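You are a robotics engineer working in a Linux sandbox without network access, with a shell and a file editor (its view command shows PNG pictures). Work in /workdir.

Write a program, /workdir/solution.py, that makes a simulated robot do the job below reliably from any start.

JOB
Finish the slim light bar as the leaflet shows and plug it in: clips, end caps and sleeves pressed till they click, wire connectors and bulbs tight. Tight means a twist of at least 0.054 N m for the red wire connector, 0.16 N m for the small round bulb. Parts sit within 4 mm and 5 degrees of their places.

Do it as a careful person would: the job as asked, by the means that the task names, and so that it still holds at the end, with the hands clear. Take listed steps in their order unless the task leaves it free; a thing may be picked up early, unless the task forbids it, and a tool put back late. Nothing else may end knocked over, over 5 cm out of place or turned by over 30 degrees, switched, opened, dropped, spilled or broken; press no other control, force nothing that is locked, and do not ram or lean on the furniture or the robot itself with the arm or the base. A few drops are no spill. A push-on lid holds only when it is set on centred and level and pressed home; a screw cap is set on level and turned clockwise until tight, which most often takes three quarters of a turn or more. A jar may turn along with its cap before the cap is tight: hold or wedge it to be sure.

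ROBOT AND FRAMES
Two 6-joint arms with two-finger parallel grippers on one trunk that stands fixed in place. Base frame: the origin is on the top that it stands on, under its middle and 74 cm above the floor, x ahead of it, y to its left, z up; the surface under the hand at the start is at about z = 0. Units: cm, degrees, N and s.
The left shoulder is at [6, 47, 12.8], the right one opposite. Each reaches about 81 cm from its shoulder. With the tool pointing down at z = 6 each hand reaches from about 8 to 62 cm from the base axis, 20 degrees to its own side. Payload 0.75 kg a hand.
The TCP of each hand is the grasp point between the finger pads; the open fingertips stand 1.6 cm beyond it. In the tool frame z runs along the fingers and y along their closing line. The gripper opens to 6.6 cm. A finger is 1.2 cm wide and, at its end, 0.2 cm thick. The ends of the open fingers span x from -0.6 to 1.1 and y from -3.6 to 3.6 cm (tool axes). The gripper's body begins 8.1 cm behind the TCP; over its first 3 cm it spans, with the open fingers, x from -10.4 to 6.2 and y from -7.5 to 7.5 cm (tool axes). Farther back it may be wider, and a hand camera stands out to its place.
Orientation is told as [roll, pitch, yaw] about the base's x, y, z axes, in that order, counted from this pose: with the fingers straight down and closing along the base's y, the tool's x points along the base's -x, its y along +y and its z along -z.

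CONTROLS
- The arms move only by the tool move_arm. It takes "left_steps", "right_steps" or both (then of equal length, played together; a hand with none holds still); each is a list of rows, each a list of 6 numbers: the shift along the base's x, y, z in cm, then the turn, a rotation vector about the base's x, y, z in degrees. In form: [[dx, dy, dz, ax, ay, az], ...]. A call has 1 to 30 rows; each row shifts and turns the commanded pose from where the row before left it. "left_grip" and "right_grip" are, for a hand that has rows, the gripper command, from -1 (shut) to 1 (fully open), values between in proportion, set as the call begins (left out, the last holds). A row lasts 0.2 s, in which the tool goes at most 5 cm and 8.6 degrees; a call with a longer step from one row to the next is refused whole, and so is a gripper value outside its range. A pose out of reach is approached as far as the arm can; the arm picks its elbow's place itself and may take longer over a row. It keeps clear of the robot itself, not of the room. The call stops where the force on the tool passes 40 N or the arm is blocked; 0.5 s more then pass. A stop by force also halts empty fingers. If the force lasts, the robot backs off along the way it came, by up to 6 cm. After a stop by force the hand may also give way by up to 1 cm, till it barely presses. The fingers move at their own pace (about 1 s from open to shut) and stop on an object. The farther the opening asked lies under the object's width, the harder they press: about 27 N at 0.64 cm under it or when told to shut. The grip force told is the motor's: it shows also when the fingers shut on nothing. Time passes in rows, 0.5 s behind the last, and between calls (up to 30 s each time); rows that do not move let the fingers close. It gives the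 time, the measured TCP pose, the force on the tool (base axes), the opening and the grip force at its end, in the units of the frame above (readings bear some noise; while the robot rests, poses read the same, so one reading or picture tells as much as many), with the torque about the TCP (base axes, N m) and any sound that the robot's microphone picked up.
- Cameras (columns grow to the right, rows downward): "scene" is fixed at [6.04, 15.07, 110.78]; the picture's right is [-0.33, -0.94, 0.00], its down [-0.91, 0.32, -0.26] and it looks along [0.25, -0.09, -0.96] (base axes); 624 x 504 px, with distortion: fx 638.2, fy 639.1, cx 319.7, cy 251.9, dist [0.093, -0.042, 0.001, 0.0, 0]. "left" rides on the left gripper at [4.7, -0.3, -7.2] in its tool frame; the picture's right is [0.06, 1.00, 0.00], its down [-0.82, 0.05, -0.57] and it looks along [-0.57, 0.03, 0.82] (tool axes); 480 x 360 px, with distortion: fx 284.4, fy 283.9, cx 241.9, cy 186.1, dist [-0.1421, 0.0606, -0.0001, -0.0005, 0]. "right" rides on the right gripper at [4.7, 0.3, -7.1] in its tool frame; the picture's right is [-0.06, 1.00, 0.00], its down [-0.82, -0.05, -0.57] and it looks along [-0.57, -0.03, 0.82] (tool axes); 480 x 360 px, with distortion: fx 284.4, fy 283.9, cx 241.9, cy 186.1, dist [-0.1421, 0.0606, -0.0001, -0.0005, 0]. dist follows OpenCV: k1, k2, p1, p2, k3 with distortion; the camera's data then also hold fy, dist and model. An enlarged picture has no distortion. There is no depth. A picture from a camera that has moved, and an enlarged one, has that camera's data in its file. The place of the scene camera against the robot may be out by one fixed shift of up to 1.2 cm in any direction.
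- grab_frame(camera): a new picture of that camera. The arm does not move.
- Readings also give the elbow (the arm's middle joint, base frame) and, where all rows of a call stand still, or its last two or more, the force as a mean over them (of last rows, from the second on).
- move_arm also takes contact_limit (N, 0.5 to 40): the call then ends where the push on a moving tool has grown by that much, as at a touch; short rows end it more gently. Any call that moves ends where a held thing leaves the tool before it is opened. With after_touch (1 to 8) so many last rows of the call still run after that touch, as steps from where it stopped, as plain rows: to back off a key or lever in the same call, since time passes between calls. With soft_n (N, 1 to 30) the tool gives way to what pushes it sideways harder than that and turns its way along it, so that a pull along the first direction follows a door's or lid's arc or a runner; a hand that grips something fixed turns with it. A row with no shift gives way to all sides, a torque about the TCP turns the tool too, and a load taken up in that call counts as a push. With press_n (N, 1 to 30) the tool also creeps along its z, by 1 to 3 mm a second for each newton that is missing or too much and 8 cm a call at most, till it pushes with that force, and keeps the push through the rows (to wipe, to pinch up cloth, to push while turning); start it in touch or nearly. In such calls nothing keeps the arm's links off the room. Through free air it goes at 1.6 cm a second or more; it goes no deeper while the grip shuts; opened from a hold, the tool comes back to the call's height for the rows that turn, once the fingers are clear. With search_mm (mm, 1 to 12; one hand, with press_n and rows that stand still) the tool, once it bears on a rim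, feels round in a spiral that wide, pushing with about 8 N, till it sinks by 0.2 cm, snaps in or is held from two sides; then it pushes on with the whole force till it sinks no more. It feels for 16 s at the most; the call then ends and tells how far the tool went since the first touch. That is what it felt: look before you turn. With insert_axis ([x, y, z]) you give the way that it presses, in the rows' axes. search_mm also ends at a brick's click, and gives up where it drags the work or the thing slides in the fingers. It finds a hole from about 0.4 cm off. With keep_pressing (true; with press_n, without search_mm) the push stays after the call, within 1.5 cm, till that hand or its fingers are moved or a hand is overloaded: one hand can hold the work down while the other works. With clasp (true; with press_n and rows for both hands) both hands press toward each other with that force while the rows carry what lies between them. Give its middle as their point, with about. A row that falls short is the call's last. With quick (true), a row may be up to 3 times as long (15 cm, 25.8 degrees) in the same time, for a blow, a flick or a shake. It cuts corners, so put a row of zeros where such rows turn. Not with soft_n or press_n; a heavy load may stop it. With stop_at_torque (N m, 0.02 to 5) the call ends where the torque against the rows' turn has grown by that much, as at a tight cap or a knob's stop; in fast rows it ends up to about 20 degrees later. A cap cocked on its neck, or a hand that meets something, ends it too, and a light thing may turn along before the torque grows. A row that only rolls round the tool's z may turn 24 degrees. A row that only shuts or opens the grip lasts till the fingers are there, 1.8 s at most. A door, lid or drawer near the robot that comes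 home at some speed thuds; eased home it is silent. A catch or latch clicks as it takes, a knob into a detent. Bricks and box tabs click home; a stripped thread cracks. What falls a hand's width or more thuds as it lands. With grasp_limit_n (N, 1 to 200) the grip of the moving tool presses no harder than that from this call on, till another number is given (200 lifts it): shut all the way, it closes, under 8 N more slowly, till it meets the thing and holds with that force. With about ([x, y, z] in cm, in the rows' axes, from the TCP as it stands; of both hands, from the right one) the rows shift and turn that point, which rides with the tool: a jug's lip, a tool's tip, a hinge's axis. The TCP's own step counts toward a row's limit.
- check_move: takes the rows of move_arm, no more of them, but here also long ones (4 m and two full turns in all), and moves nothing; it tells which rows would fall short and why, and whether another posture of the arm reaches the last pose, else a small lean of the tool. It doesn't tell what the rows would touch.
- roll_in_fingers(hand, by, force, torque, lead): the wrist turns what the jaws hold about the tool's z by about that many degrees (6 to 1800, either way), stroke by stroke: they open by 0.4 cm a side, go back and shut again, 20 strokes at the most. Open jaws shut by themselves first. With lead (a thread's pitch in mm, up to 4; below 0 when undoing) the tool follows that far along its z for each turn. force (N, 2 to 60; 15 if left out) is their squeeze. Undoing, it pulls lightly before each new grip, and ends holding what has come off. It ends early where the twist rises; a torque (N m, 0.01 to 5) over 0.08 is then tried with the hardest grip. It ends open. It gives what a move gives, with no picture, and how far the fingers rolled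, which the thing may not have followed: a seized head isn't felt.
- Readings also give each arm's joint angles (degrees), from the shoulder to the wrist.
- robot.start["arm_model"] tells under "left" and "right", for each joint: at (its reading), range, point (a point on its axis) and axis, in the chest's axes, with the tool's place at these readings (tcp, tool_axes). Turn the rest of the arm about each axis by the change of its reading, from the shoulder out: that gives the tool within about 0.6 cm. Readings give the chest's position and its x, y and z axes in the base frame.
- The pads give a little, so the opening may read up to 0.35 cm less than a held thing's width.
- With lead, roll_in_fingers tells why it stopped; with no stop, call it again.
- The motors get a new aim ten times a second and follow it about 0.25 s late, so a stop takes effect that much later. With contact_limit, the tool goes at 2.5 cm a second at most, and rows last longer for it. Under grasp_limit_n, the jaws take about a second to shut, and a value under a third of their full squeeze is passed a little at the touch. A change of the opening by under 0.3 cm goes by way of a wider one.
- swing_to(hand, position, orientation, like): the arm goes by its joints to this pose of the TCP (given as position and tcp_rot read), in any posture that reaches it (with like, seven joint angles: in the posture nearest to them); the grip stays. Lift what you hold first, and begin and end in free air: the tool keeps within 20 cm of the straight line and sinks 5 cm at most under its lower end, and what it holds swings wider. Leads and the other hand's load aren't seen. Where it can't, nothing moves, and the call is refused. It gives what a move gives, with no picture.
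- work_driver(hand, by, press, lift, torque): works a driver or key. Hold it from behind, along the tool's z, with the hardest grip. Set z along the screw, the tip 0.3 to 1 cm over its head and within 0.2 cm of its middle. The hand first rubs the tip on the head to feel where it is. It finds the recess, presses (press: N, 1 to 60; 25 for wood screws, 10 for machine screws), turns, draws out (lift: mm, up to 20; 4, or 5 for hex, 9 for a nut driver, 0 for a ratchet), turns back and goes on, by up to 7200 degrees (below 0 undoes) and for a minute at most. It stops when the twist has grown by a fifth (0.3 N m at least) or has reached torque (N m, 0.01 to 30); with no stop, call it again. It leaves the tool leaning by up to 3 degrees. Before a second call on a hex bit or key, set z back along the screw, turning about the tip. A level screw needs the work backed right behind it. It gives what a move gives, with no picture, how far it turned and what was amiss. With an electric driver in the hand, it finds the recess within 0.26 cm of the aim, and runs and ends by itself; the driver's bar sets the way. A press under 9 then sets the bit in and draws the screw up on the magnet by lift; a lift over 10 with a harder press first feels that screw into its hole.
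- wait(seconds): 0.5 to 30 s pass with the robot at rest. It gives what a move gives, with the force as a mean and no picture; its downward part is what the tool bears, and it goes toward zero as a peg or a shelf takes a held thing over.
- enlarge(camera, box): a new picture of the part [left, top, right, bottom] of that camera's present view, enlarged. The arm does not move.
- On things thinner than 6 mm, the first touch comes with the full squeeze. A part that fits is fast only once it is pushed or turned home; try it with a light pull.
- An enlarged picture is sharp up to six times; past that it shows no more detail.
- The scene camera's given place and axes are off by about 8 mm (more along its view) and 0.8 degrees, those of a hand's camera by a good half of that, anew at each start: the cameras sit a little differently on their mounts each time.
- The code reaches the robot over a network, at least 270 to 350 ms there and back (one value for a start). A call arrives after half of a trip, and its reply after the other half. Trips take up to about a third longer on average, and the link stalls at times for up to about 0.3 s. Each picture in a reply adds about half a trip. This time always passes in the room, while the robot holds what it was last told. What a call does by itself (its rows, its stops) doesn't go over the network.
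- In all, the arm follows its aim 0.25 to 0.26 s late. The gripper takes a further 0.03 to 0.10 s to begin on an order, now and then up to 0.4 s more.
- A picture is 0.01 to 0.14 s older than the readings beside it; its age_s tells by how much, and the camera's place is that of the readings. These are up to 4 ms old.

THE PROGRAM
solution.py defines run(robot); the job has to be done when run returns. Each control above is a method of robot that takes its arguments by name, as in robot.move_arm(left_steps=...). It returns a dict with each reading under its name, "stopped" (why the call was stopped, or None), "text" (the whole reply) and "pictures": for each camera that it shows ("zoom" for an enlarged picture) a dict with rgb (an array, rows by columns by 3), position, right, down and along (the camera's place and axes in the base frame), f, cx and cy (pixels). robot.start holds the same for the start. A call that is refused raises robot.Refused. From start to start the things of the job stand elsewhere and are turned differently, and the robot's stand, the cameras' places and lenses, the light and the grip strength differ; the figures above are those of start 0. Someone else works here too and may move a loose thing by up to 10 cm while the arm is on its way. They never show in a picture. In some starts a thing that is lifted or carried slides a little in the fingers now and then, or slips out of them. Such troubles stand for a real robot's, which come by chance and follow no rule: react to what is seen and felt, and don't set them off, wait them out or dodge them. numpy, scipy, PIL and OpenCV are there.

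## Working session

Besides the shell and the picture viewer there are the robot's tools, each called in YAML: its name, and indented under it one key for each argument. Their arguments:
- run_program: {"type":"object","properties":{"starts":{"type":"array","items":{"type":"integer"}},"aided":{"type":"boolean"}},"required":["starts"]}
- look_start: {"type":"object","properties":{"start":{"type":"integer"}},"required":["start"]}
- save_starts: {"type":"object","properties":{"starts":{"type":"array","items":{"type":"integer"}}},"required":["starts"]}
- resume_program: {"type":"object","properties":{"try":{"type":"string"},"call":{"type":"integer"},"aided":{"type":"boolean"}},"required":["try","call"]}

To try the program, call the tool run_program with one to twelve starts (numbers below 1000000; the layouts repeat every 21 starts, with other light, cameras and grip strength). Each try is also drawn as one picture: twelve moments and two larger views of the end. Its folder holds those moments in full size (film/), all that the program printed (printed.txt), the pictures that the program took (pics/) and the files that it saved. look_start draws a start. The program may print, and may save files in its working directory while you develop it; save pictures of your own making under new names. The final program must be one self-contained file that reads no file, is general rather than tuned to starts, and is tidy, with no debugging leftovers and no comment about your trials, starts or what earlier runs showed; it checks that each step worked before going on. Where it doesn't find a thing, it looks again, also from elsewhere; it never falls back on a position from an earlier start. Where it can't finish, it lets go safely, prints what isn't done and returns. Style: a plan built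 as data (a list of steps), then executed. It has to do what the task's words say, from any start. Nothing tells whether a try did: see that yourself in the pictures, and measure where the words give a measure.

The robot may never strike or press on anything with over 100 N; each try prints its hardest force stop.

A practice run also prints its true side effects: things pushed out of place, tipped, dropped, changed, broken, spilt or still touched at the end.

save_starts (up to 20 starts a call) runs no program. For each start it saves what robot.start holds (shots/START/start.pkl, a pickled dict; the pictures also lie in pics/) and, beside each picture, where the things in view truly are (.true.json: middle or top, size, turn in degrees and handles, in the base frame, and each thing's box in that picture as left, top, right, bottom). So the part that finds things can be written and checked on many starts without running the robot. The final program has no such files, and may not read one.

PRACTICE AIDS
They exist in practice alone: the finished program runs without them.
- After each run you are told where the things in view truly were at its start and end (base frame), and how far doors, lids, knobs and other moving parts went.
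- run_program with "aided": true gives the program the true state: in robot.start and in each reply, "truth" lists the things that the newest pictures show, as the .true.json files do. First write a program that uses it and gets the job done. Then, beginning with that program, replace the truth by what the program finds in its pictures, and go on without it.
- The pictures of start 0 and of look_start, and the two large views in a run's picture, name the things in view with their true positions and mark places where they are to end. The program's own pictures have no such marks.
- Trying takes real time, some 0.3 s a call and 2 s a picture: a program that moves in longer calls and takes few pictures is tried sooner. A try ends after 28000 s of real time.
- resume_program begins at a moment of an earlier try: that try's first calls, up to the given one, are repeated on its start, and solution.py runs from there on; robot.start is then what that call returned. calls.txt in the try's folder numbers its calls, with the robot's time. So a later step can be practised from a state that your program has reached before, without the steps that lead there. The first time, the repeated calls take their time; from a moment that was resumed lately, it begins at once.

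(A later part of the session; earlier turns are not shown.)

```bash
cd /workdir/dev; cat 30_fit.py 40_models.py 45_kinds.py
```

```text
# ---------------------------------------------------------------- pictures and edge fitting

class Picture:
    """A camera picture. Points are told in the camera's axes: right, down, along."""

    def __init__(self, data):
        self.rgb = np.asarray(data["rgb"], np.float32)
        self.size = np.array(self.rgb.shape[1::-1])
        self.focus = np.array([data["f"], data.get("fy", data["f"])])
        self.centre = np.array([data["cx"], data["cy"]]) - 0.5
        self.dist = np.array(data.get("dist", np.zeros(5)), float)
        axes = np.column_stack([data["right"], data["down"], data["along"]])
        self.told = pose(data["position"], Rotation.from_matrix(axes).as_matrix())
        self.smooth = cv2.GaussianBlur(self.rgb, (0, 0), 0.7)
        self.screens = []  # a model of what stands before this camera: fingers, a held part
        self.camera = self.told  # its pose in the frame that it is used in
        self.tints = None  # the chroma of the table's wood and of the board, as this camera sees them
        self.fields = {}

    def project(self, points):
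        x, y = np.moveaxis(points[..., :2] / np.maximum(points[..., 2:], 0.5), -1, 0)
        k1, k2, p1, p2, k3 = self.dist
        r2 = np.minimum(x * x + y * y, 2.0)
        gain = 1 + r2 * (k1 + r2 * (k2 + r2 * k3))
        bent = np.stack([x * gain + 2 * p1 * x * y + p2 * (r2 + 2 * x * x),
                         y * gain + 2 * p2 * x * y + p1 * (r2 + 2 * y * y)], -1)
        return bent * self.focus + self.centre

    def rays(self, pixels):
        flat = (np.asarray(pixels, float).reshape(-1, 1, 2) - self.centre) / self.focus
        flat = cv2.undistortPoints(flat, np.eye(3), self.dist).reshape(-1, 2)
        return np.c_[flat, np.ones(len(flat))]

    def shows(self, points, border=3):
        pixels = self.project(points)
        return (points[..., 2] > 1) & np.all((pixels > border) & (pixels < self.size - 1 - border), -1)

    def covered(self, model, in_camera, margin=0):
        """The pixels that the solids of a model cover."""
        mask = np.zeros(self.size[::-1], np.uint8)
        for solid, frame in model:
            points = carry(in_camera @ frame, solid.skin)
            points = points[(points[:, 2] > 0.5) & (np.linalg.norm(points[:, :2], axis=1) < 1.41 * points[:, 2])]
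            if len(points):
                cv2.fillConvexPoly(mask, cv2.convexHull(self.project(points).round().astype(np.int32)), 1)
        return cv2.dilate(mask, np.ones((2 * margin + 1,) * 2)) > 0

    def clear(self):
        """1 where nothing stands right before the camera."""
        if self.fields.get("screens") is not self.screens:
            self.fields.update(screens=self.screens, clear=1 - np.float32(self.covered(self.screens, np.eye(4), 5)))
        return self.fields["clear"]

    def sees(self, point, others=()):
        own = carry(inverse(self.camera), [point])
        return bool(self.shows(own, 8)[0] and not hidden(self.screens, own, np.zeros(3), 0.1)[0]
                    and not hidden(others, np.array([point]), self.camera[:3, 3])[0])

    def chroma(self):
        level = np.log(self.smooth + 4)
        return level[..., [0, 2]] - level[..., [1]]

    def colour(self, name):
        """How surely each pixel has this colour, judged against those of the bare wood and board."""
        if name not in self.fields:
            wood, board = self.tints
            red, blue = np.moveaxis((self.chroma() - wood) * 0.4 / length(board - wood), -1, 0)
            yellow = np.minimum(-0.72 * red - 0.69 * blue - 0.05, 0.2 - red) / 0.04
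            measure = {"red": np.minimum(red - 0.2, blue + 0.4 * red + 0.05) / 0.08,
                       "yellow": yellow,
                       "brass": np.maximum(yellow, (self.smooth[..., 1] - 244) / 6),
                       "bare": (0.09 - np.minimum(np.hypot(red, blue), np.hypot(red + 0.28, blue - 0.29))) / 0.04,
                       "grey": (0.085 - np.hypot(red + 0.135, blue - 0.205)) / 0.04}[name]
            self.fields[name] = np.clip(measure + 0.5, 0, 1).astype(np.float32)
        return self.fields[name]

    def directions(self, blur):
        """Edge directions as doubled angles, so that texture cancels out when they are blurred."""
        if 0 not in self.fields:
            gx, gy = (cv2.Sobel(self.smooth, cv2.CV_32F, *d) / 8 for d in ((1, 0), (0, 1)))
            level = cv2.GaussianBlur(self.rgb.mean(2), (0, 0), 2) + 25
            power = (gx * gx + gy * gy).sum(2) + (0.045 * level) ** 2
            self.fields[0] = np.dstack([(gx * gx - gy * gy).sum(2), 2 * (gx * gy).sum(2)]) / power[..., None]
        if blur not in self.fields:
            self.fields[blur] = cv2.GaussianBlur(self.fields[0], (0, 0), blur) * math.hypot(1, blur / 1.5)
        return self.fields[blur]


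def sampled(image, pixels):
    return cv2.remap(image, pixels.astype(np.float32), None, cv2.INTER_LINEAR, borderMode=cv2.BORDER_REPLICATE)


class Outline:
    """The edges of a model that one picture shows, as points with tangents in the model's frame."""

    def __init__(self, picture, model, in_camera, others=(), spacing=4, border=3):
        self.picture = picture
        eye = inverse(in_camera)[:3, 3]
        rows = [np.zeros((0, 12))]
        for solid, frame in model:
            if solid.weight > 0:
                own_eye = carry(inverse(frame), eye)
                reach = np.clip(length(own_eye - solid.centre), 4, abs(own_eye[2]) + 10)
                for points, tangents, outer in solid.edges(own_eye, spacing * reach / picture.focus[0]):
                    points = carry(frame, points)
                    rows.append(np.c_[points, tangents @ frame[:3, :3].T, points - carry(frame, solid.centre),
                                      np.tile([outer, solid.weight, len(rows)], (len(points), 1))])
        rows = np.vstack(rows)
        rows = rows[picture.shows(carry(in_camera, rows[:, :3]), border)]
        rows = rows[~hidden(picture.screens, carry(in_camera, rows[:, :3]), np.zeros(3), 0.05)]
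        rows = rows[~hidden(model, rows[:, :3], eye)]
        rows = rows[~hidden(others, rows[:, :3], eye)]
        self.points, self.tangents, self.outward = rows[:, :3], rows[:, 3:6], rows[:, 6:9]
        self.outer = rows[:, 9] > 0
        self.edge = rows[:, 11].astype(int)
        self.weights = rows[:, 10] / np.sqrt(1 + np.bincount(self.edge)[self.edge] / 25)

    def linearised(self, in_camera, basis):
        """Pixels, outward edge normals, and how the pixels move with each column of the basis."""
        def at(points):
            return self.picture.project(carry(in_camera, points))
        pixels = at(self.points)
        normals = unit(at(self.points + 0.01 * self.tangents) - pixels) @ np.array([[0, 1], [-1, 0]])
        normals *= np.where(((at(self.points + 0.01 * unit(self.outward)) - pixels) * normals).sum(1) < 0, -1, 1)[:, None]
        rates = [(at(self.points + 1e-3 * (b[:3] + np.cross(np.radians(b[3:]), self.points))) - pixels) * 1e3
                 for b in basis.T]
        return pixels, normals, np.stack(rates, -1)

    def nearest_edges(self, pixels, normals, reach, colour=None):
        """For each point, the distance along its normal to the likeliest edge, and that edge's strength."""
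        steps = np.arange(-2.5 * reach - 2, 2.5 * reach + 2.1, 0.5)
        line = pixels[:, None] + steps[None, :, None] * normals[:, None]
        side = normals[:, None, ::-1] * (1.2, -1.2)
        profile = sum(sampled(self.picture.smooth, line + k * side) for k in (-1, 0, 1)) / 3
        slope = np.linalg.norm(profile[:, 2:] - profile[:, :-2], axis=2)
        before, here, after = slope[:, :-2], slope[:, 1:-1], slope[:, 2:]
        place = steps[2:-2] + 0.25 * (after - before) / np.maximum(2 * here - before - after, 1e-3)
        strength = here ** 2 / (here ** 2 + (0.045 * (profile[:, 2:-2].mean(2) + 25)) ** 2)
        strength *= (here >= before) & (here > after)
        if colour is not None:
            mask = self.picture.colour(colour)
            inside, outside = (sampled(mask, line[:, 2:-2] + k * normals[:, None]) for k in (-2.5, 2.5))
            strength *= np.where(self.outer[:, None], 0.15 + 0.85 * inside * (1 - 0.7 * outside), 0.3 + 0.7 * inside)
        best = (strength * np.exp(-0.5 * np.minimum(np.abs(place / reach), 9) ** 2)).argmax(1)
        rows = np.arange(len(pixels))
        return np.clip(place[rows, best], steps[0], steps[-1]), strength[rows, best]


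@dataclass
class Fit:
    frame: np.ndarray  # the model's pose
    extent: float  # a weighted count of the edge points that should show
    support: float  # the same of those that were found
    information: np.ndarray  # what the edges tell of a small motion in the model's frame
    strain: float = 0.0  # how far it lies from the guess, in standard deviations

    @property
    def quality(self):
        return self.support / max(self.extent, 1e-9)


def refine(sights, model, guess, basis, start, reaches, others=(), colour=None):
    """Pulls the model onto the nearest edges. The pose is guess @ motion(basis @ x), x about 1 in size."""
    x = np.array(start, float)
    for index, reach in enumerate(reaches):
        frame = guess @ motion(basis @ x)
        if index % 3 == 0:
            around = moved(others, inverse(frame))
            outlines = [Outline(picture, model, inverse(camera) @ frame, around) for picture, camera in sights]
        parts = []
        for outline, (_, camera) in zip(outlines, sights):
            if len(outline.points):
                pixels, normals, rates = outline.linearised(inverse(camera) @ frame, np.eye(6))
                offsets, strengths = outline.nearest_edges(pixels, normals, reach, colour)
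                parts.append(np.c_[np.einsum("ni,nik->nk", normals, rates), offsets, strengths, outline.weights])
        if not parts:
            return Fit(guess, 0, 0, np.zeros((6, 6)))
        parts = np.vstack(parts)
        slopes, offsets, strengths, weights = parts[:, :6], parts[:, 6], parts[:, 7], parts[:, 8]
        rates, step = slopes @ basis, np.zeros(len(x))
        for _ in range(4):
            trust = 0.5 * weights * strengths / (1 + ((offsets - rates @ step) / (0.8 * reach)) ** 2) ** 2
            normal = rates.T @ (rates * trust[:, None]) + np.eye(len(x))
            step = np.linalg.solve(normal, rates.T @ (trust * offsets) - x)
        x += step
    support = float(weights @ (strengths * np.exp(-0.5 * (offsets - rates @ step) ** 2)))
    return Fit(guess @ motion(basis @ x), weights.sum(), support, slopes.T @ (slopes * trust[:, None]), length(x))


def search(sights, model, guess, basis, others=(), count=3):
    """Tries many poses against blurred edges, ever finer, and gives the best few that differ."""
    random = np.random.default_rng(0)
    views = []
    for picture, camera in sights:
        outline = Outline(picture, model, inverse(camera) @ guess, moved(others, inverse(guess)), border=-10)
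        if len(outline.points):
            pick = random.choice(len(outline.points), 250, p=outline.weights / outline.weights.sum())
            pixels, normals, rates = (a[pick] for a in outline.linearised(inverse(camera) @ guess, basis))
            doubled = np.c_[normals[:, 0] ** 2 - normals[:, 1] ** 2, 2 * normals.prod(1)]
            views.append((picture, pixels, rates, doubled))
    if not views:
        return []
    rates = np.vstack([view[2].reshape(-1, basis.shape[1]) for view in views])
    power, axes = np.linalg.eigh(rates.T @ rates / len(rates))
    spread = np.sqrt(np.maximum(power, 1e-9))  # pixels for each unit of x, along these axes
    xs = random.normal(size=(4000, len(power))) * 1.2
    blur = float(np.clip(round(spread.max() / 4), 2, 6))
    while True:
        score = -0.002 * (xs ** 2).sum(1)
        for picture, pixels, rates, doubled in views:
            spots = pixels + (xs @ rates.reshape(-1, len(power)).T).reshape(len(xs), -1, 2)
            score += np.einsum("hnk,nk->h", sampled(picture.directions(blur), spots), doubled) / len(pixels)
        best = []
        for x in xs[np.argsort(-score)[:300]]:
            if len(best) < 25 and all(length((x - b) @ axes * spread) > 0.7 * blur for b in best):
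                best.append(x)
        if blur < 1.5:
            return best[:count]
        noise = random.normal(size=(len(best), 1500 // len(best), len(power))) * np.minimum(0.6 * blur / spread, 0.6)
        noise[:, 0] = 0
        xs = (np.array(best)[:, None] + noise @ axes.T).reshape(-1, len(power))
        blur = round(blur * 0.7, 1)


def fit_model(sights, model, guess, basis, others=(), colour=None, count=3):
    """Finds the model near the guess. Each sight is a picture with its camera's pose."""
    starts = [np.zeros(basis.shape[1])] + (search(sights, model, guess, basis, others, count) if count else [])
    fits = [refine(sights, model, guess, basis, x, (3, 2.5, 2, 1.5, 1.2, 1), others, colour) for x in starts]
    best = max(fits, key=lambda fit: fit.quality - 0.002 * fit.strain ** 2)
    x = np.linalg.lstsq(basis, six_of(inverse(guess) @ best.frame), rcond=None)[0]
    return refine(sights, model, guess, basis, x, (1.5, 1, 1), others, colour)


# ---------------------------------------------------------------- the kit and the fingers

# The bar's frame lies on the table under the channel's middle; y runs along it, away from the outlet.
BOARD_TOP, PLINTH_TOP, PLATE_TOP, SEAT_TOP, SOCKET_TOP, OUTLET_TOP = 0.92, 2.09, 2.33, 2.77, 7.9, 5.08
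SOCKETS = (17.25, 5.75, -5.75, -17.25)
SEATS = (0.0, -21.21)
WIRES = (11.5, -11.5)
ENDS = (24.15, -24.15)
OUTLET = np.array([0.4, -31.82, OUTLET_TOP])
RINGS = (2.2, 10.5, 18.8, 27.1)


def span(middle, half):
    return middle - half, middle + half


BOARD = [box((-14.46, 15.45), (-39.96, 35.92), (0, BOARD_TOP)),
         *(Round(9.99, y, (BOARD_TOP, 2.29), 1.89) for y in RINGS),
         *(Mark([(9.99, y, 2.29)], 1.36) for y in RINGS)]
FRAME = [box(span(0, 3.38), (-35, 26.18), (BOARD_TOP, PLINTH_TOP)),
         box(span(OUTLET[0], 2.66), span(OUTLET[1], 2.66), (PLINTH_TOP, OUTLET_TOP)),
         rectangle(span(OUTLET[0], 1.8), span(OUTLET[1], 1.8), OUTLET_TOP, 2),
         Mark([OUTLET - 1.085 * X], 0.22, 2),
         *(rectangle(span(OUTLET[0], 0.385), span(OUTLET[1] + y, 0.115), OUTLET_TOP, 2) for y in (-0.635, 0.635)),
         *(Round(0, y, (PLATE_TOP, SOCKET_TOP), 1.685, weight=2) for y in SOCKETS),
         *(Mark([(0, y, SOCKET_TOP)], 1.48, 2) for y in SOCKETS)]
CHANNEL = [rectangle(span(0, 2.53), span(0, 24.98), PLATE_TOP, 0.5),
           *(box(span(x, 0.05), span(0, 23.05), (PLATE_TOP, 3.05), 0) for x in (-2.53, 2.53)),
           *(Round(x, y, (PLATE_TOP, 3.32), 0.295) for x in (-1.7, 1.7) for y in ENDS),
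           *(box(span(x, 0.125), span(y, 1.03), (PLATE_TOP, SEAT_TOP)) for x in (-1.362, 1.362) for y in SEATS),
           *(box(span(x, 0.36), span(y + d, 0.133), (PLATE_TOP, SEAT_TOP))
             for x in (-0.875, 0.875) for y in SEATS for d in (-0.896, 0.896))]

# A finger in the tool's frame, with the gripper shut.
FINGER = np.array([(0.84, 0, 1.55), (0.84, 0.15, 1.55), (-0.15, 0, 1.55), (-0.15, 0.15, 1.55),
                   (1.95, 0.56, -4.1), (1.95, 2.71, -4.1), (-2.2, 0.56, -4.1), (-2.2, 2.71, -4.1)])
PAD_X = 0.3  # the pads' middle lies so far toward the camera
FINGERS = {side: Solid(FINGER * (1, side, 1)) for side in (-1, 1)}
KNUCKLES = {side: box((-3, 2.75), (0.56 * side, 3.6 * side), (-6.5, -4.1), 0) for side in (-1, 1)}


def fingers(gap):
    return [(part[side], pose((0, side * gap / 2, 0))) for side in (-1, 1) for part in (FINGERS, KNUCKLES)]


def finger_outline(gap):
    """The fingers' edges that stand against the background in the hand's camera."""
    lines = [FINGER[[1, 5]], FINGER[[0, 2, 6]]]
    return placed([Mark((line + (0, gap / 2, 0)) * (1, side, 1)) for line in lines for side in (-1, 1)])


BODY = np.vstack([solid.skin for solid in (box((-3.6, 3.6), (-7.5, 7.5), (-11.1, -8.1)),
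                                           box((-10.4, 6.2), (-3.2, 3.2), (-13, -8.1)),
                                           box((3.2, 6.2), (-2.2, 2.2), (-8.1, -6.9)),
                                           box((-4, 4), (-4, 4), (-23, -11)))])
SIGHT = np.linspace((4.7, 0, -7.2), (1.8, 0, -0.5), 10)  # the way from the camera toward the fingertips


@lru_cache(maxsize=50)
def hand_points(gap):
    return np.vstack([BODY] + [carry(frame, solid.skin) for solid, frame in fingers(gap)])


@dataclass(eq=False)
class Kind:
    """A kind of part. Its frame lies in the middle of its foot, with z up when it is fitted."""
    name: str
    count: int
    solids: list
    colour: str
    turns: int  # how many of its turns about z look alike; 0 if it is round
    rests: list  # the turns in which it may lie on the table, the usual one first
    grips: list  # (turn of the hand from closing along y, point of touch, width there, the touch's z in the tool's frame)

    def __post_init__(self):
        self.model = placed(self.solids)
        self.points = np.vstack([solid.skin for solid in self.solids])
        bodies = [solid for solid in self.solids if isinstance(solid, Solid)]
        self.middle = np.average([body.centre for body in bodies], 0, [body.hull.volume for body in bodies]) * Z
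        self.radius = np.linalg.norm(self.points - self.middle, axis=1).max()

    def resting(self, x, y, ground, yaw=0, rest=0):
        rotation = turn_z(yaw) @ turn(self.rests[rest])
        lowest = ((self.points - self.middle) @ rotation[2]).min()
        return pose((x, y, ground - lowest), rotation) @ pose(-self.middle)


UPRIGHT, FLAT, ON_END, ACROSS = (0, 0, 0), (90, 0, 0), (0, 90, 0), (0, 0, 90)
CLIP = Kind("clip", 2, [box(span(0, 1.19), span(0, 0.69), (0.63, 1.9)),
                        *(box((0.41 * side, 1.16 * side), span(0, 0.66), (0, 0.63)) for side in (-1, 1))],
            "yellow", 2, [UPRIGHT, FLAT, ON_END], [(ACROSS, 1.35 * Z, 2.4, 0.95), (UPRIGHT, 1.35 * Z, 1.4, 0.95)])
CONNECTOR = Kind("connector", 2, [Round(0, 0, (0, 0.8), 0.67, 0.66, rims=(True, False)),
                                  Round(0, 0, (0.8, 2.22), 0.68, 0.465, weight=0.4, rims=(False, False)),
                                  Round(0, 0, (2.22, 2.4), 0.42, 0.338, rims=(False, True))],
                 "red", 0, [UPRIGHT, (95, 0, 0)], [(UPRIGHT, 0.9 * Z, 1.3, 0.9)])
CAP = Kind("end cap", 2, [box(span(0, 2.89), span(0, 0.79), (1.5, 3.6)), box(span(0, 0.5), span(0, 0.79), (0.73, 1.5)),
                          *(box((0.5 * side, 2.89 * side), span(0, 0.79), (0, 1.5)) for side in (-1, 1))],
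           "grey", 2, [UPRIGHT, FLAT],
           [(UPRIGHT, 2.4 * Z, 1.6, 0.3), (ACROSS, 2.4 * Z, 5.8, 0.3), (FLAT, (1.1, 0, 1.8), 3.6, 0.9)])
COVER = Kind("cover", 1, [box(span(0, 2.9), span(0, 23.19), (0, 3.6)), *(Mark([(0, y, 3.601)], 1.88, 2) for y in SOCKETS)],
             "brass", 2, [UPRIGHT], [(ACROSS, 2.3 * Z, 5.8, 0.3)])
SLEEVE = Kind("sleeve", 4, [Tube(0, 0, (0, 2.19), 2.475)], "yellow", 0, [UPRIGHT], [(UPRIGHT, 1.3 * Z, 4.95, 0.7)])
BULB = Kind("bulb", 4, [Ball((0, 0, 5.31), 2.58), Round(0, 0, (0.24, 2.14), 1.255, rims=(True, False)),
                        Round(0, 0, (2.14, 3.4), 1.21, 1.74), Round(0, 0, (0, 0.24), 0.5, weight=0)],
            "grey", 0, [UPRIGHT, (78, 0, 0)], [(UPRIGHT, 5.31 * Z, 5.16, 0.3)])
PLUG = Kind("plug", 1, [Pebble(span(0, 0.85), span(0, 1.235), (1.59, 1.88), 0.08),
                        Pebble(span(0, 0.75), span(0, 1.145), (1.6, 3.48), 0.28),
                        Pebble(span(0, 0.53), span(0, 0.77), (3.2, 4.98), 0.17),
                        *(Pebble(span(0, 0.62), span(0, 0.87), span(z, 0.08), 0.06) for z in (3.88, 4.23, 4.58)),
                        *(Pebble(span(0, 0.31), span(y, 0.06), (0, 1.65), 0.03) for y in (-0.637, 0.637))],
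            "grey", 2, [ON_END], [(UPRIGHT, 2.65 * Z, 2.24, 1.0)])
KINDS = (COVER, BULB, SLEEVE, PLUG, CAP, CLIP, CONNECTOR)  # the big ones hide the small ones, so they are sought first

# The leaflet leans back from its lower edge, on a stand.
LEAFLET = placed([Solid([(x + d, y, z) for d in (0, 0.1) for y in (-21, 21) for x, z in ((0, 0.1), (14.7, 25.8))])])
LEAFLET_ROOM = [box((x, 26), span(0, 21.2), (0, min(1.76 * (x + 1.5), 26)), 0) for x in np.arange(0, 15, 1.5)]
```

```bash
cd /workdir/dev; cat 50_arm.py 55_bar.py
```

```text
# ---------------------------------------------------------------- an arm: kinematics, calibration, moves

class Trouble(Exception):
    """A step did not go as planned."""


class Linkage:
    """Joints: swivel, shoulder, elbow, forearm roll, wrist pitch, wrist roll."""
    LOWER = np.array([-170, -95, 17, -165, 8, -168])
    UPPER = np.array([170, 67, 170, 165, 123, 168])
    CRANK = 11.31  # the upper arm's line leads the shoulder's angle by this much
    BALLS = np.array([(0.2, 3.45, -1.8, 3.9), (0.2, -3.45, -1.8, 3.9), (0, 3.7, -7.3, 5.9), (0, -3.7, -7.3, 5.9),
                      (-8.4, 0, -11.9, 4.5), (0, 0, -15.3, 6.7)])  # the hand, as the robot keeps it clear of itself

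    def __init__(self, model, chest):
        points = np.array(model["point"], float) + chest
        self.shoulder = points[1]
        self.upper, self.fore = length(points[3] - points[1]), length(points[5] - points[3])
        self.hand = length(np.add(model["tcp"], chest) - points[5])
        self.posts = np.array([(*self.shoulder[:2], 2.5, 10), (*self.shoulder[:2], 10.9, 4.2), (0, 0, 4.3, 3.1)])

    def chain(self, q):
        """Elbow, wrist and the tool's pose."""
        swivel = turn_z(q[0])
        elbow = self.shoulder + swivel @ turn_y(q[1] + self.CRANK)[:, 2] * self.upper
        forearm = swivel @ turn_y(q[1] + q[2])
        wrist = elbow + forearm[:, 2] * self.fore
        axes = forearm @ turn_z(q[3]) @ turn_y(q[4]) @ turn_z(q[5])
        return elbow, wrist, pose(wrist + axes[:, 2] * self.hand, axes)

    def tool(self, q):
        return self.chain(q)[2]

    def joints(self, tool):
        """The elbow-up posture; a pose out of reach gives the straight arm."""
        way = tool[:3, 3] - self.hand * tool[:3, 2] - self.shoulder
        cosine = (way @ way - self.upper ** 2 - self.fore ** 2) / (2 * self.upper * self.fore)
        bend = math.acos(np.clip(cosine, -1, 1))
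        lean = math.atan2(length(way[:2]), way[2]) - math.atan2(self.fore * math.sin(bend),
                                                                 self.upper + self.fore * math.cos(bend))
        m = (turn_z(heading(way)) @ turn_y(math.degrees(lean + bend))).T @ tool[:3, :3]
        return np.array([heading(way), math.degrees(lean) - self.CRANK, math.degrees(bend) + self.CRANK,
                         heading(m[:, 2]), angle_between(m[:, 2], Z), heading((-m[2, 0], m[2, 1]))])

    def slopes(self, q):
        tool = self.tool(q)
        return np.column_stack([step_to(self.tool(q + step), tool) * 1e3 for step in np.eye(6) * 1e-3])

    def allows(self, q, spare=0):
        return bool(np.all(q > self.LOWER + spare) and np.all(q < self.UPPER - spare))

    def clearance(self, q):
        """How much nearer the robot lets the hand come to the arm's foot or to the trunk."""
        ways = carry(self.tool(q), self.BALLS[:, :3])[:, None] - self.posts[:, :3]
        ways[..., 2] = ways[..., 2].clip(0)
        return (np.linalg.norm(ways, axis=2) - self.BALLS[:, 3:] - self.posts[:, 3]).min()


def read_pose(reply, side):
    axes = Rotation.from_euler("xyz", reply[side + "_tcp_rot"], degrees=True).as_matrix() @ DOWN
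    return pose(reply[side + "_position"], axes)


class Calibration:
    """Where the hand truly is in the bar's frame, learnt from pictures of the bar and the fingers.

    The unknowns are the joints' offsets, the camera's mount, the base's pose and the sag of two joints.
    """
    SPREAD = np.r_[0.6, 0.6, 0.7, 2, 2, 2, 0.45, 0.45, 0.45, 0.4, 0.4, 0.4, 2, 2, 0.2, 0.25, 0.25, 1, 0.3, 0.3]
    local = np.eye(4)  # what the last picture added to that; it holds near where that was taken

    def __init__(self, linkage, mount, base):
        self.linkage, self.told_mount, self.rough_base = linkage, mount, base
        self.x = np.zeros(len(self.SPREAD))
        self.covariance = np.diag(self.SPREAD ** 2)
        self.records = []

    def offsets(self, q, x):
        sag = np.sin(np.radians([q[1] + q[2], q[1] + q[2] + q[4]]))
        return x[:6] + (0, 0, x[18] * sag[0], 0, x[19] * sag[1], 0)

    def base(self, x=None):
        return self.local @ self.rough_base @ motion((self.x if x is None else x)[12:18])

    def mount(self, x=None):
        return self.told_mount @ motion((self.x if x is None else x)[6:12])

    def tool(self, q, x=None):
        x = self.x if x is None else x
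        return self.base(x) @ self.linkage.tool(q + self.offsets(q, x))

    def camera(self, q, x=None):
        """The camera's pose at these joint readings; with none, its pose in the tool's frame."""
        return self.mount(x) if q is None else self.tool(q, x) @ self.mount(x)

    def joints(self, tool):
        q = self.linkage.joints(inverse(self.base()) @ tool)
        return q - self.offsets(q - self.x[:6], self.x)

    def slopes(self, q):
        back = inverse(self.camera(q))
        return np.column_stack([six_of(back @ self.camera(q, self.x + step)) * 1e3
                                for step in np.eye(len(self.x)) * 1e-3])

    def doubt(self, q, floor=(0.05, 0.15)):
        """A basis for what the camera's pose may be off by, as a motion of the bar's frame."""
        slopes = self.slopes(q)
        spread = slopes @ self.covariance @ slopes.T + np.diag(np.repeat(floor, 3) ** 2)
        return adjoint(self.camera(q)) @ np.linalg.cholesky(spread)

    def learn(self, q, fit):
        """Takes in a fit that was made from the camera pose which this calibration gave."""
        camera = inverse(fit.frame) @ self.camera(q)
        information = adjoint(camera).T @ fit.information @ adjoint(camera)
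        floor = np.diag(np.repeat((0.015, 0.05), 3) ** 2)
        self.local = np.eye(4)
        spread = 2 * np.linalg.inv(information + 1e-4 * np.eye(6)) + floor
        self.records.append([q, camera, np.linalg.inv(np.linalg.cholesky(spread)), None])
        for _ in range(3):
            normal, pull = np.diag(self.SPREAD ** -2.0), -self.x / self.SPREAD ** 2
            for record in self.records:
                q, camera, scale, slopes = record
                if slopes is None or len(self.records) < 8:
                    slopes = record[3] = scale @ self.slopes(q)
                miss = scale @ six_of(inverse(self.camera(q)) @ camera)
                trust = 1 / (1 + miss @ miss / 20)
                normal, pull = normal + trust * slopes.T @ slopes, pull + trust * slopes.T @ miss
            self.covariance = np.linalg.inv(normal)
            self.x = self.x + self.covariance @ pull

    def anchor(self, q, fit):
        """Learns from a fit of the bar, and goes wholly by it from now on."""
        camera = inverse(fit.frame) @ self.camera(q)
        self.learn(q, fit)
        self.local = camera @ inverse(self.camera(q))


class Arm:
    """Moves one arm by its joints.

    The joints are soft and rub, so each comes to rest short of its command. That is fed forward, and
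    what is still missed corrects the estimate of the commanded pose, which the robot does not tell.
    """
    OPEN = 6.6
    STROKE = 150  # the wrist rolls this far to either side
    FRICTION = 0.055  # N m that it takes to roll the empty hand
    GIVE = np.array([0.3, 0.43, 0.21, 2.0, 1.2, 2.0])  # degrees that each joint yields to 1 N m
    LEARNING = np.array([0.6, 0.6, 0.6, 0.4, 0.4, 0.4])

    def __init__(self, robot, side):
        self.robot, self.side = robot, side
        self.sign = 1 if side == "left" else -1
        self.linkage = Linkage(robot.start["arm_model"][side], np.array(robot.start["chest position"]))
        self.told_mount = inverse(read_pose(robot.start, side)) @ Picture(robot.start["pictures"][side]).told
        self.calibration = None
        self.tints = None
        self.part, self.hold = None, None  # what the fingers hold, and its pose in the tool's frame
        self.clearness = 0  # how well the last picture showed that
        self.taken = None  # the tool's pose when it was gripped
        self.shunned = []  # poses of the tool at which a grasp has failed
        self.sounds = []  # of latches: True where one took, False where one let go
        self.take(robot.start)
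        self.find_aim()

    def take(self, reply):
        self.q = self.linkage.joints(read_pose(reply, self.side))
        self.gap = reply[self.side + "_finger_gap"]
        self.force = np.array(reply.get(self.side + "_mean force", reply[self.side + "_force"]))
        self.reply = self.listen(reply)

    def listen(self, reply):
        self.sounds += [sound != "pop" for sound in re.findall("snap|click|pop", str(reply.get("heard")))]
        return reply

    @property
    def clicked(self):
        return self.sounds[-1:] == [True]

    @property
    def tool(self):
        return self.calibration.tool(self.q)

    @property
    def held(self):
        return self.tool @ self.hold

    def joints(self, tool):
        return self.calibration.joints(tool)

    def sag(self, q):
        """How far the joints' commands lie from their readings to bear the arm's weight."""
        angles = np.radians([q[1] + Linkage.CRANK, q[1] + q[2], q[3], q[4]])
        (upper, fore, roll, pitch), (_, fore_up, roll_up, pitch_up) = np.sin(angles), np.cos(angles)
        return np.array([0, -1.1 * upper - 0.68 * fore, -0.34 * fore, 2 * fore * roll * pitch,
                         -fore_up * pitch - fore * roll_up * pitch_up, 0])

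    def play(self, q):
        """How far friction keeps each joint behind its command."""
        return np.array([0.13, 0.76 + 0.63 * math.sin(math.radians(q[1] + Linkage.CRANK)), 0.39, 0.1, 0.17, 0.22])

    def strain(self, q, force, at=0):
        """How far the joints yield when the hand pushes with this force, so far back from the TCP."""
        slopes = self.linkage.slopes(q)
        lever = slopes[:3] + np.cross(np.radians(slopes[3:].T), -at * self.linkage.tool(q)[:3, 2]).T
        return self.GIVE * np.degrees(force @ lever) / 100

    def find_aim(self):
        """Reckons the commanded pose from the motors' load."""
        self.aim = self.linkage.tool(self.q + self.sag(self.q) + self.strain(self.q, -self.force, self.linkage.hand))

    def send(self, rows, gap=None, **options):
        if gap is not None:
            options[self.side + "_grip"] = float(np.clip(2 * gap / self.OPEN - 1, -1, 1))
        self.take(self.robot.move_arm(**{self.side + "_steps": np.array(rows, float).tolist()}, **options))
        if self.reply["stopped"]:
            self.find_aim()
            raise Trouble("the arm was stopped: " + self.reply["stopped"])

    def command(self, aims, **options):
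        """Sends these joint commands, one to a row where they lie near enough."""
        rows, pace = [], 3 if options.get("quick") else 1
        for q in aims:
            aim = self.linkage.tool(q)
            row = step_to(aim, self.aim)
            count = math.ceil(max(length(row[:3]) / 4.9, length(row[3:]) / 8.5 / pace, 1))
            rows += [row / count] * count
            self.aim = aim
        for first in range(0, len(rows), 30):
            self.send(rows[first:first + 30], **options)

    def leading(self, path, strain=0):
        """The joint commands for a path of joint readings, after one that takes up the play."""
        aims, run = [], np.zeros(6)
        for before, q in zip([self.q, *path], path):
            run = np.where((q - before) * run >= 0, run + q - before, q - before)
            lead = self.sag(q) + np.clip((run + strain) / 0.03, -1, 1) * self.play(q)
            aims += [q + lead] if aims else [before + lead, q + lead]
        return aims

    def follow(self, path, **options):
        """Goes through these joint readings. At the end the joints are unloaded, so that they do not creep on."""
        aims, end = self.leading(path), path[-1]
        self.command(aims + aims[-1:] * 2 + [end + self.sag(end)], **options)
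        if np.abs(self.q - end).max() > 4 or length(self.linkage.tool(self.q)[:3, 3] - self.linkage.tool(end)[:3, 3]) > 2.5:
            LOG("   short", self.q - end)
            self.find_aim()
            raise Trouble("the arm did not get where it was sent")
        miss = step_to(self.linkage.tool(end + self.LEARNING * np.clip(self.q - end, -1, 1)), self.linkage.tool(end))
        self.aim = turned(shifted(self.aim, miss[:3]), miss[3:])
        LOG("   follow", step_to(self.tool, self.calibration.tool(end)) if self.calibration else "", self.force)

    def push(self, tool, force):
        """Sinks toward a pose, pushes down there with a force, and lets up."""
        end = self.joints(tool)
        strain = self.strain(end, -force * Z)
        aims = self.leading(self.line(tool, 0.25), strain)
        pushing = aims[-1] + strain
        aims += list(np.linspace(aims[-1], pushing, 2 + int(force / 4))[1:]) + [pushing] * 2
        with suppress(Trouble):  # friction counts toward the force limit, so a firm push may end in a stop
            self.command(aims + [end + self.sag(end)])

    def roll(self, tool, end, force=0, quick=False):
        """Turns the wrist to this reading with the hand at this pose, pushing down with a force."""
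        q = self.joints(tool)
        q = q + self.sag(q) + self.strain(q, -force * Z)
        angles = np.linspace(self.q[5], end, math.ceil(abs(end - self.q[5]) / (24 if quick else 8.4)) + 1)
        self.command([np.r_[q[:5], angle] for angle in angles], quick=quick)

    def twist(self):
        """The torque against a clockwise turn, with the wrist's own friction in it."""
        return -np.array(self.reply[self.side + "_ft_torque"]) @ self.linkage.tool(self.q)[:3, 2]

    def line(self, tool, step=1.5, start=None):
        """Joint readings along a straight line, from the present pose unless another is given."""
        start = self.tool if start is None else start
        way = step_to(tool, start)
        count = math.ceil(max(length(way[:3]) / step, length(way[3:]) / 8, 1))
        return [self.joints(turned(shifted(start, way[:3] * k / count), way[3:] * k / count))
                for k in range(1, count + 1)]

    def grip(self, gap, **options):
        self.send([np.zeros(6)], gap, **options)

    def look(self):
        """A picture from the hand's camera."""
        picture = Picture(self.listen(self.robot.grab_frame(camera=self.side))["pictures"][self.side])
        picture.q, picture.tints = self.q, self.tints
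        if self.calibration:
            picture.camera = self.calibration.camera(self.q)
            picture.screens = moved(fingers(self.gap) + self.load(), inverse(self.calibration.mount()))
        return picture

    def load(self):
        """A model of what the fingers hold, in the tool's frame."""
        return moved(self.part.kind.model, self.hold) if self.part else []

    def points(self):
        points = hand_points(round(self.gap, 1))
        return np.vstack([points, carry(self.hold, self.part.kind.points)]) if self.part else points


# ---------------------------------------------------------------- finding the bar

def from_above(picture, image, grid, height):
    """The image as it lies on a surface over this grid of (x, y), and where the picture shows that surface."""
    points = carry(inverse(picture.camera), np.dstack([grid, np.broadcast_to(height, grid.shape[:2])]))
    pixels = picture.project(points)
    return sampled(image, pixels), picture.shows(points) & (sampled(picture.clear(), pixels) > 0.5)


def surface_tints(pictures):
    """The chroma of the wood and of the board in the pictures of one camera."""
    grid = np.dstack(np.meshgrid(np.arange(-28.0, 17), np.arange(-44.0, 45), indexing="ij"))
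    on_board = np.all((grid > BOARD[0].corners.min(0)[:2]) & (grid < BOARD[0].corners.max(0)[:2]), -1)
    views = [from_above(picture, picture.chroma(), grid, BOARD_TOP * on_board) for picture in pictures]
    return [np.median(np.vstack([chroma[seen & where] for chroma, seen in views]), 0)
            for where in (~on_board, on_board & (grid[..., 0] > 4))]


def rough_bar(pictures):
    """The bar's frame in the robot's base: where its board covers the most blue."""
    xs, ys = np.arange(0.0, 75), np.arange(-65.0, 65)
    total, count = 0, 0
    for picture in pictures:
        blue = (picture.smooth[..., 2] - picture.smooth[..., 0]) / (picture.smooth.sum(2) + 30)
        blue, seen = from_above(picture, blue, np.dstack(np.meshgrid(xs, ys, indexing="ij")), BOARD_TOP)
        total, count = total + blue * seen, count + seen
    blue = total / np.maximum(count, 1)
    low, high = np.percentile(blue[count > 0], (25, 92))
    blue = np.clip((blue - low) / (high - low) - 0.4, -0.4, 0.6) * (count > 0)
    grid = np.dstack(np.meshgrid(np.arange(-30.0, 31), np.arange(-50.0, 51), indexing="ij"))
    best = []
    for yaw in range(-10, 11):
        own = grid @ turn_z(yaw)[:2, :2]
        inside = np.all((own > BOARD[0].corners.min(0)[:2]) & (own < BOARD[0].corners.max(0)[:2]), -1)
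        score = cv2.filter2D(blue, -1, inside / inside.sum(), borderType=cv2.BORDER_CONSTANT)
        i, j = np.unravel_index(score.argmax(), score.shape)
        best.append((score[i, j] - 0.0005 * yaw ** 2, xs[i], ys[j], yaw))
    _, x, y, yaw = max(best)
    return pose((x, y, 0), turn_z(yaw))
```

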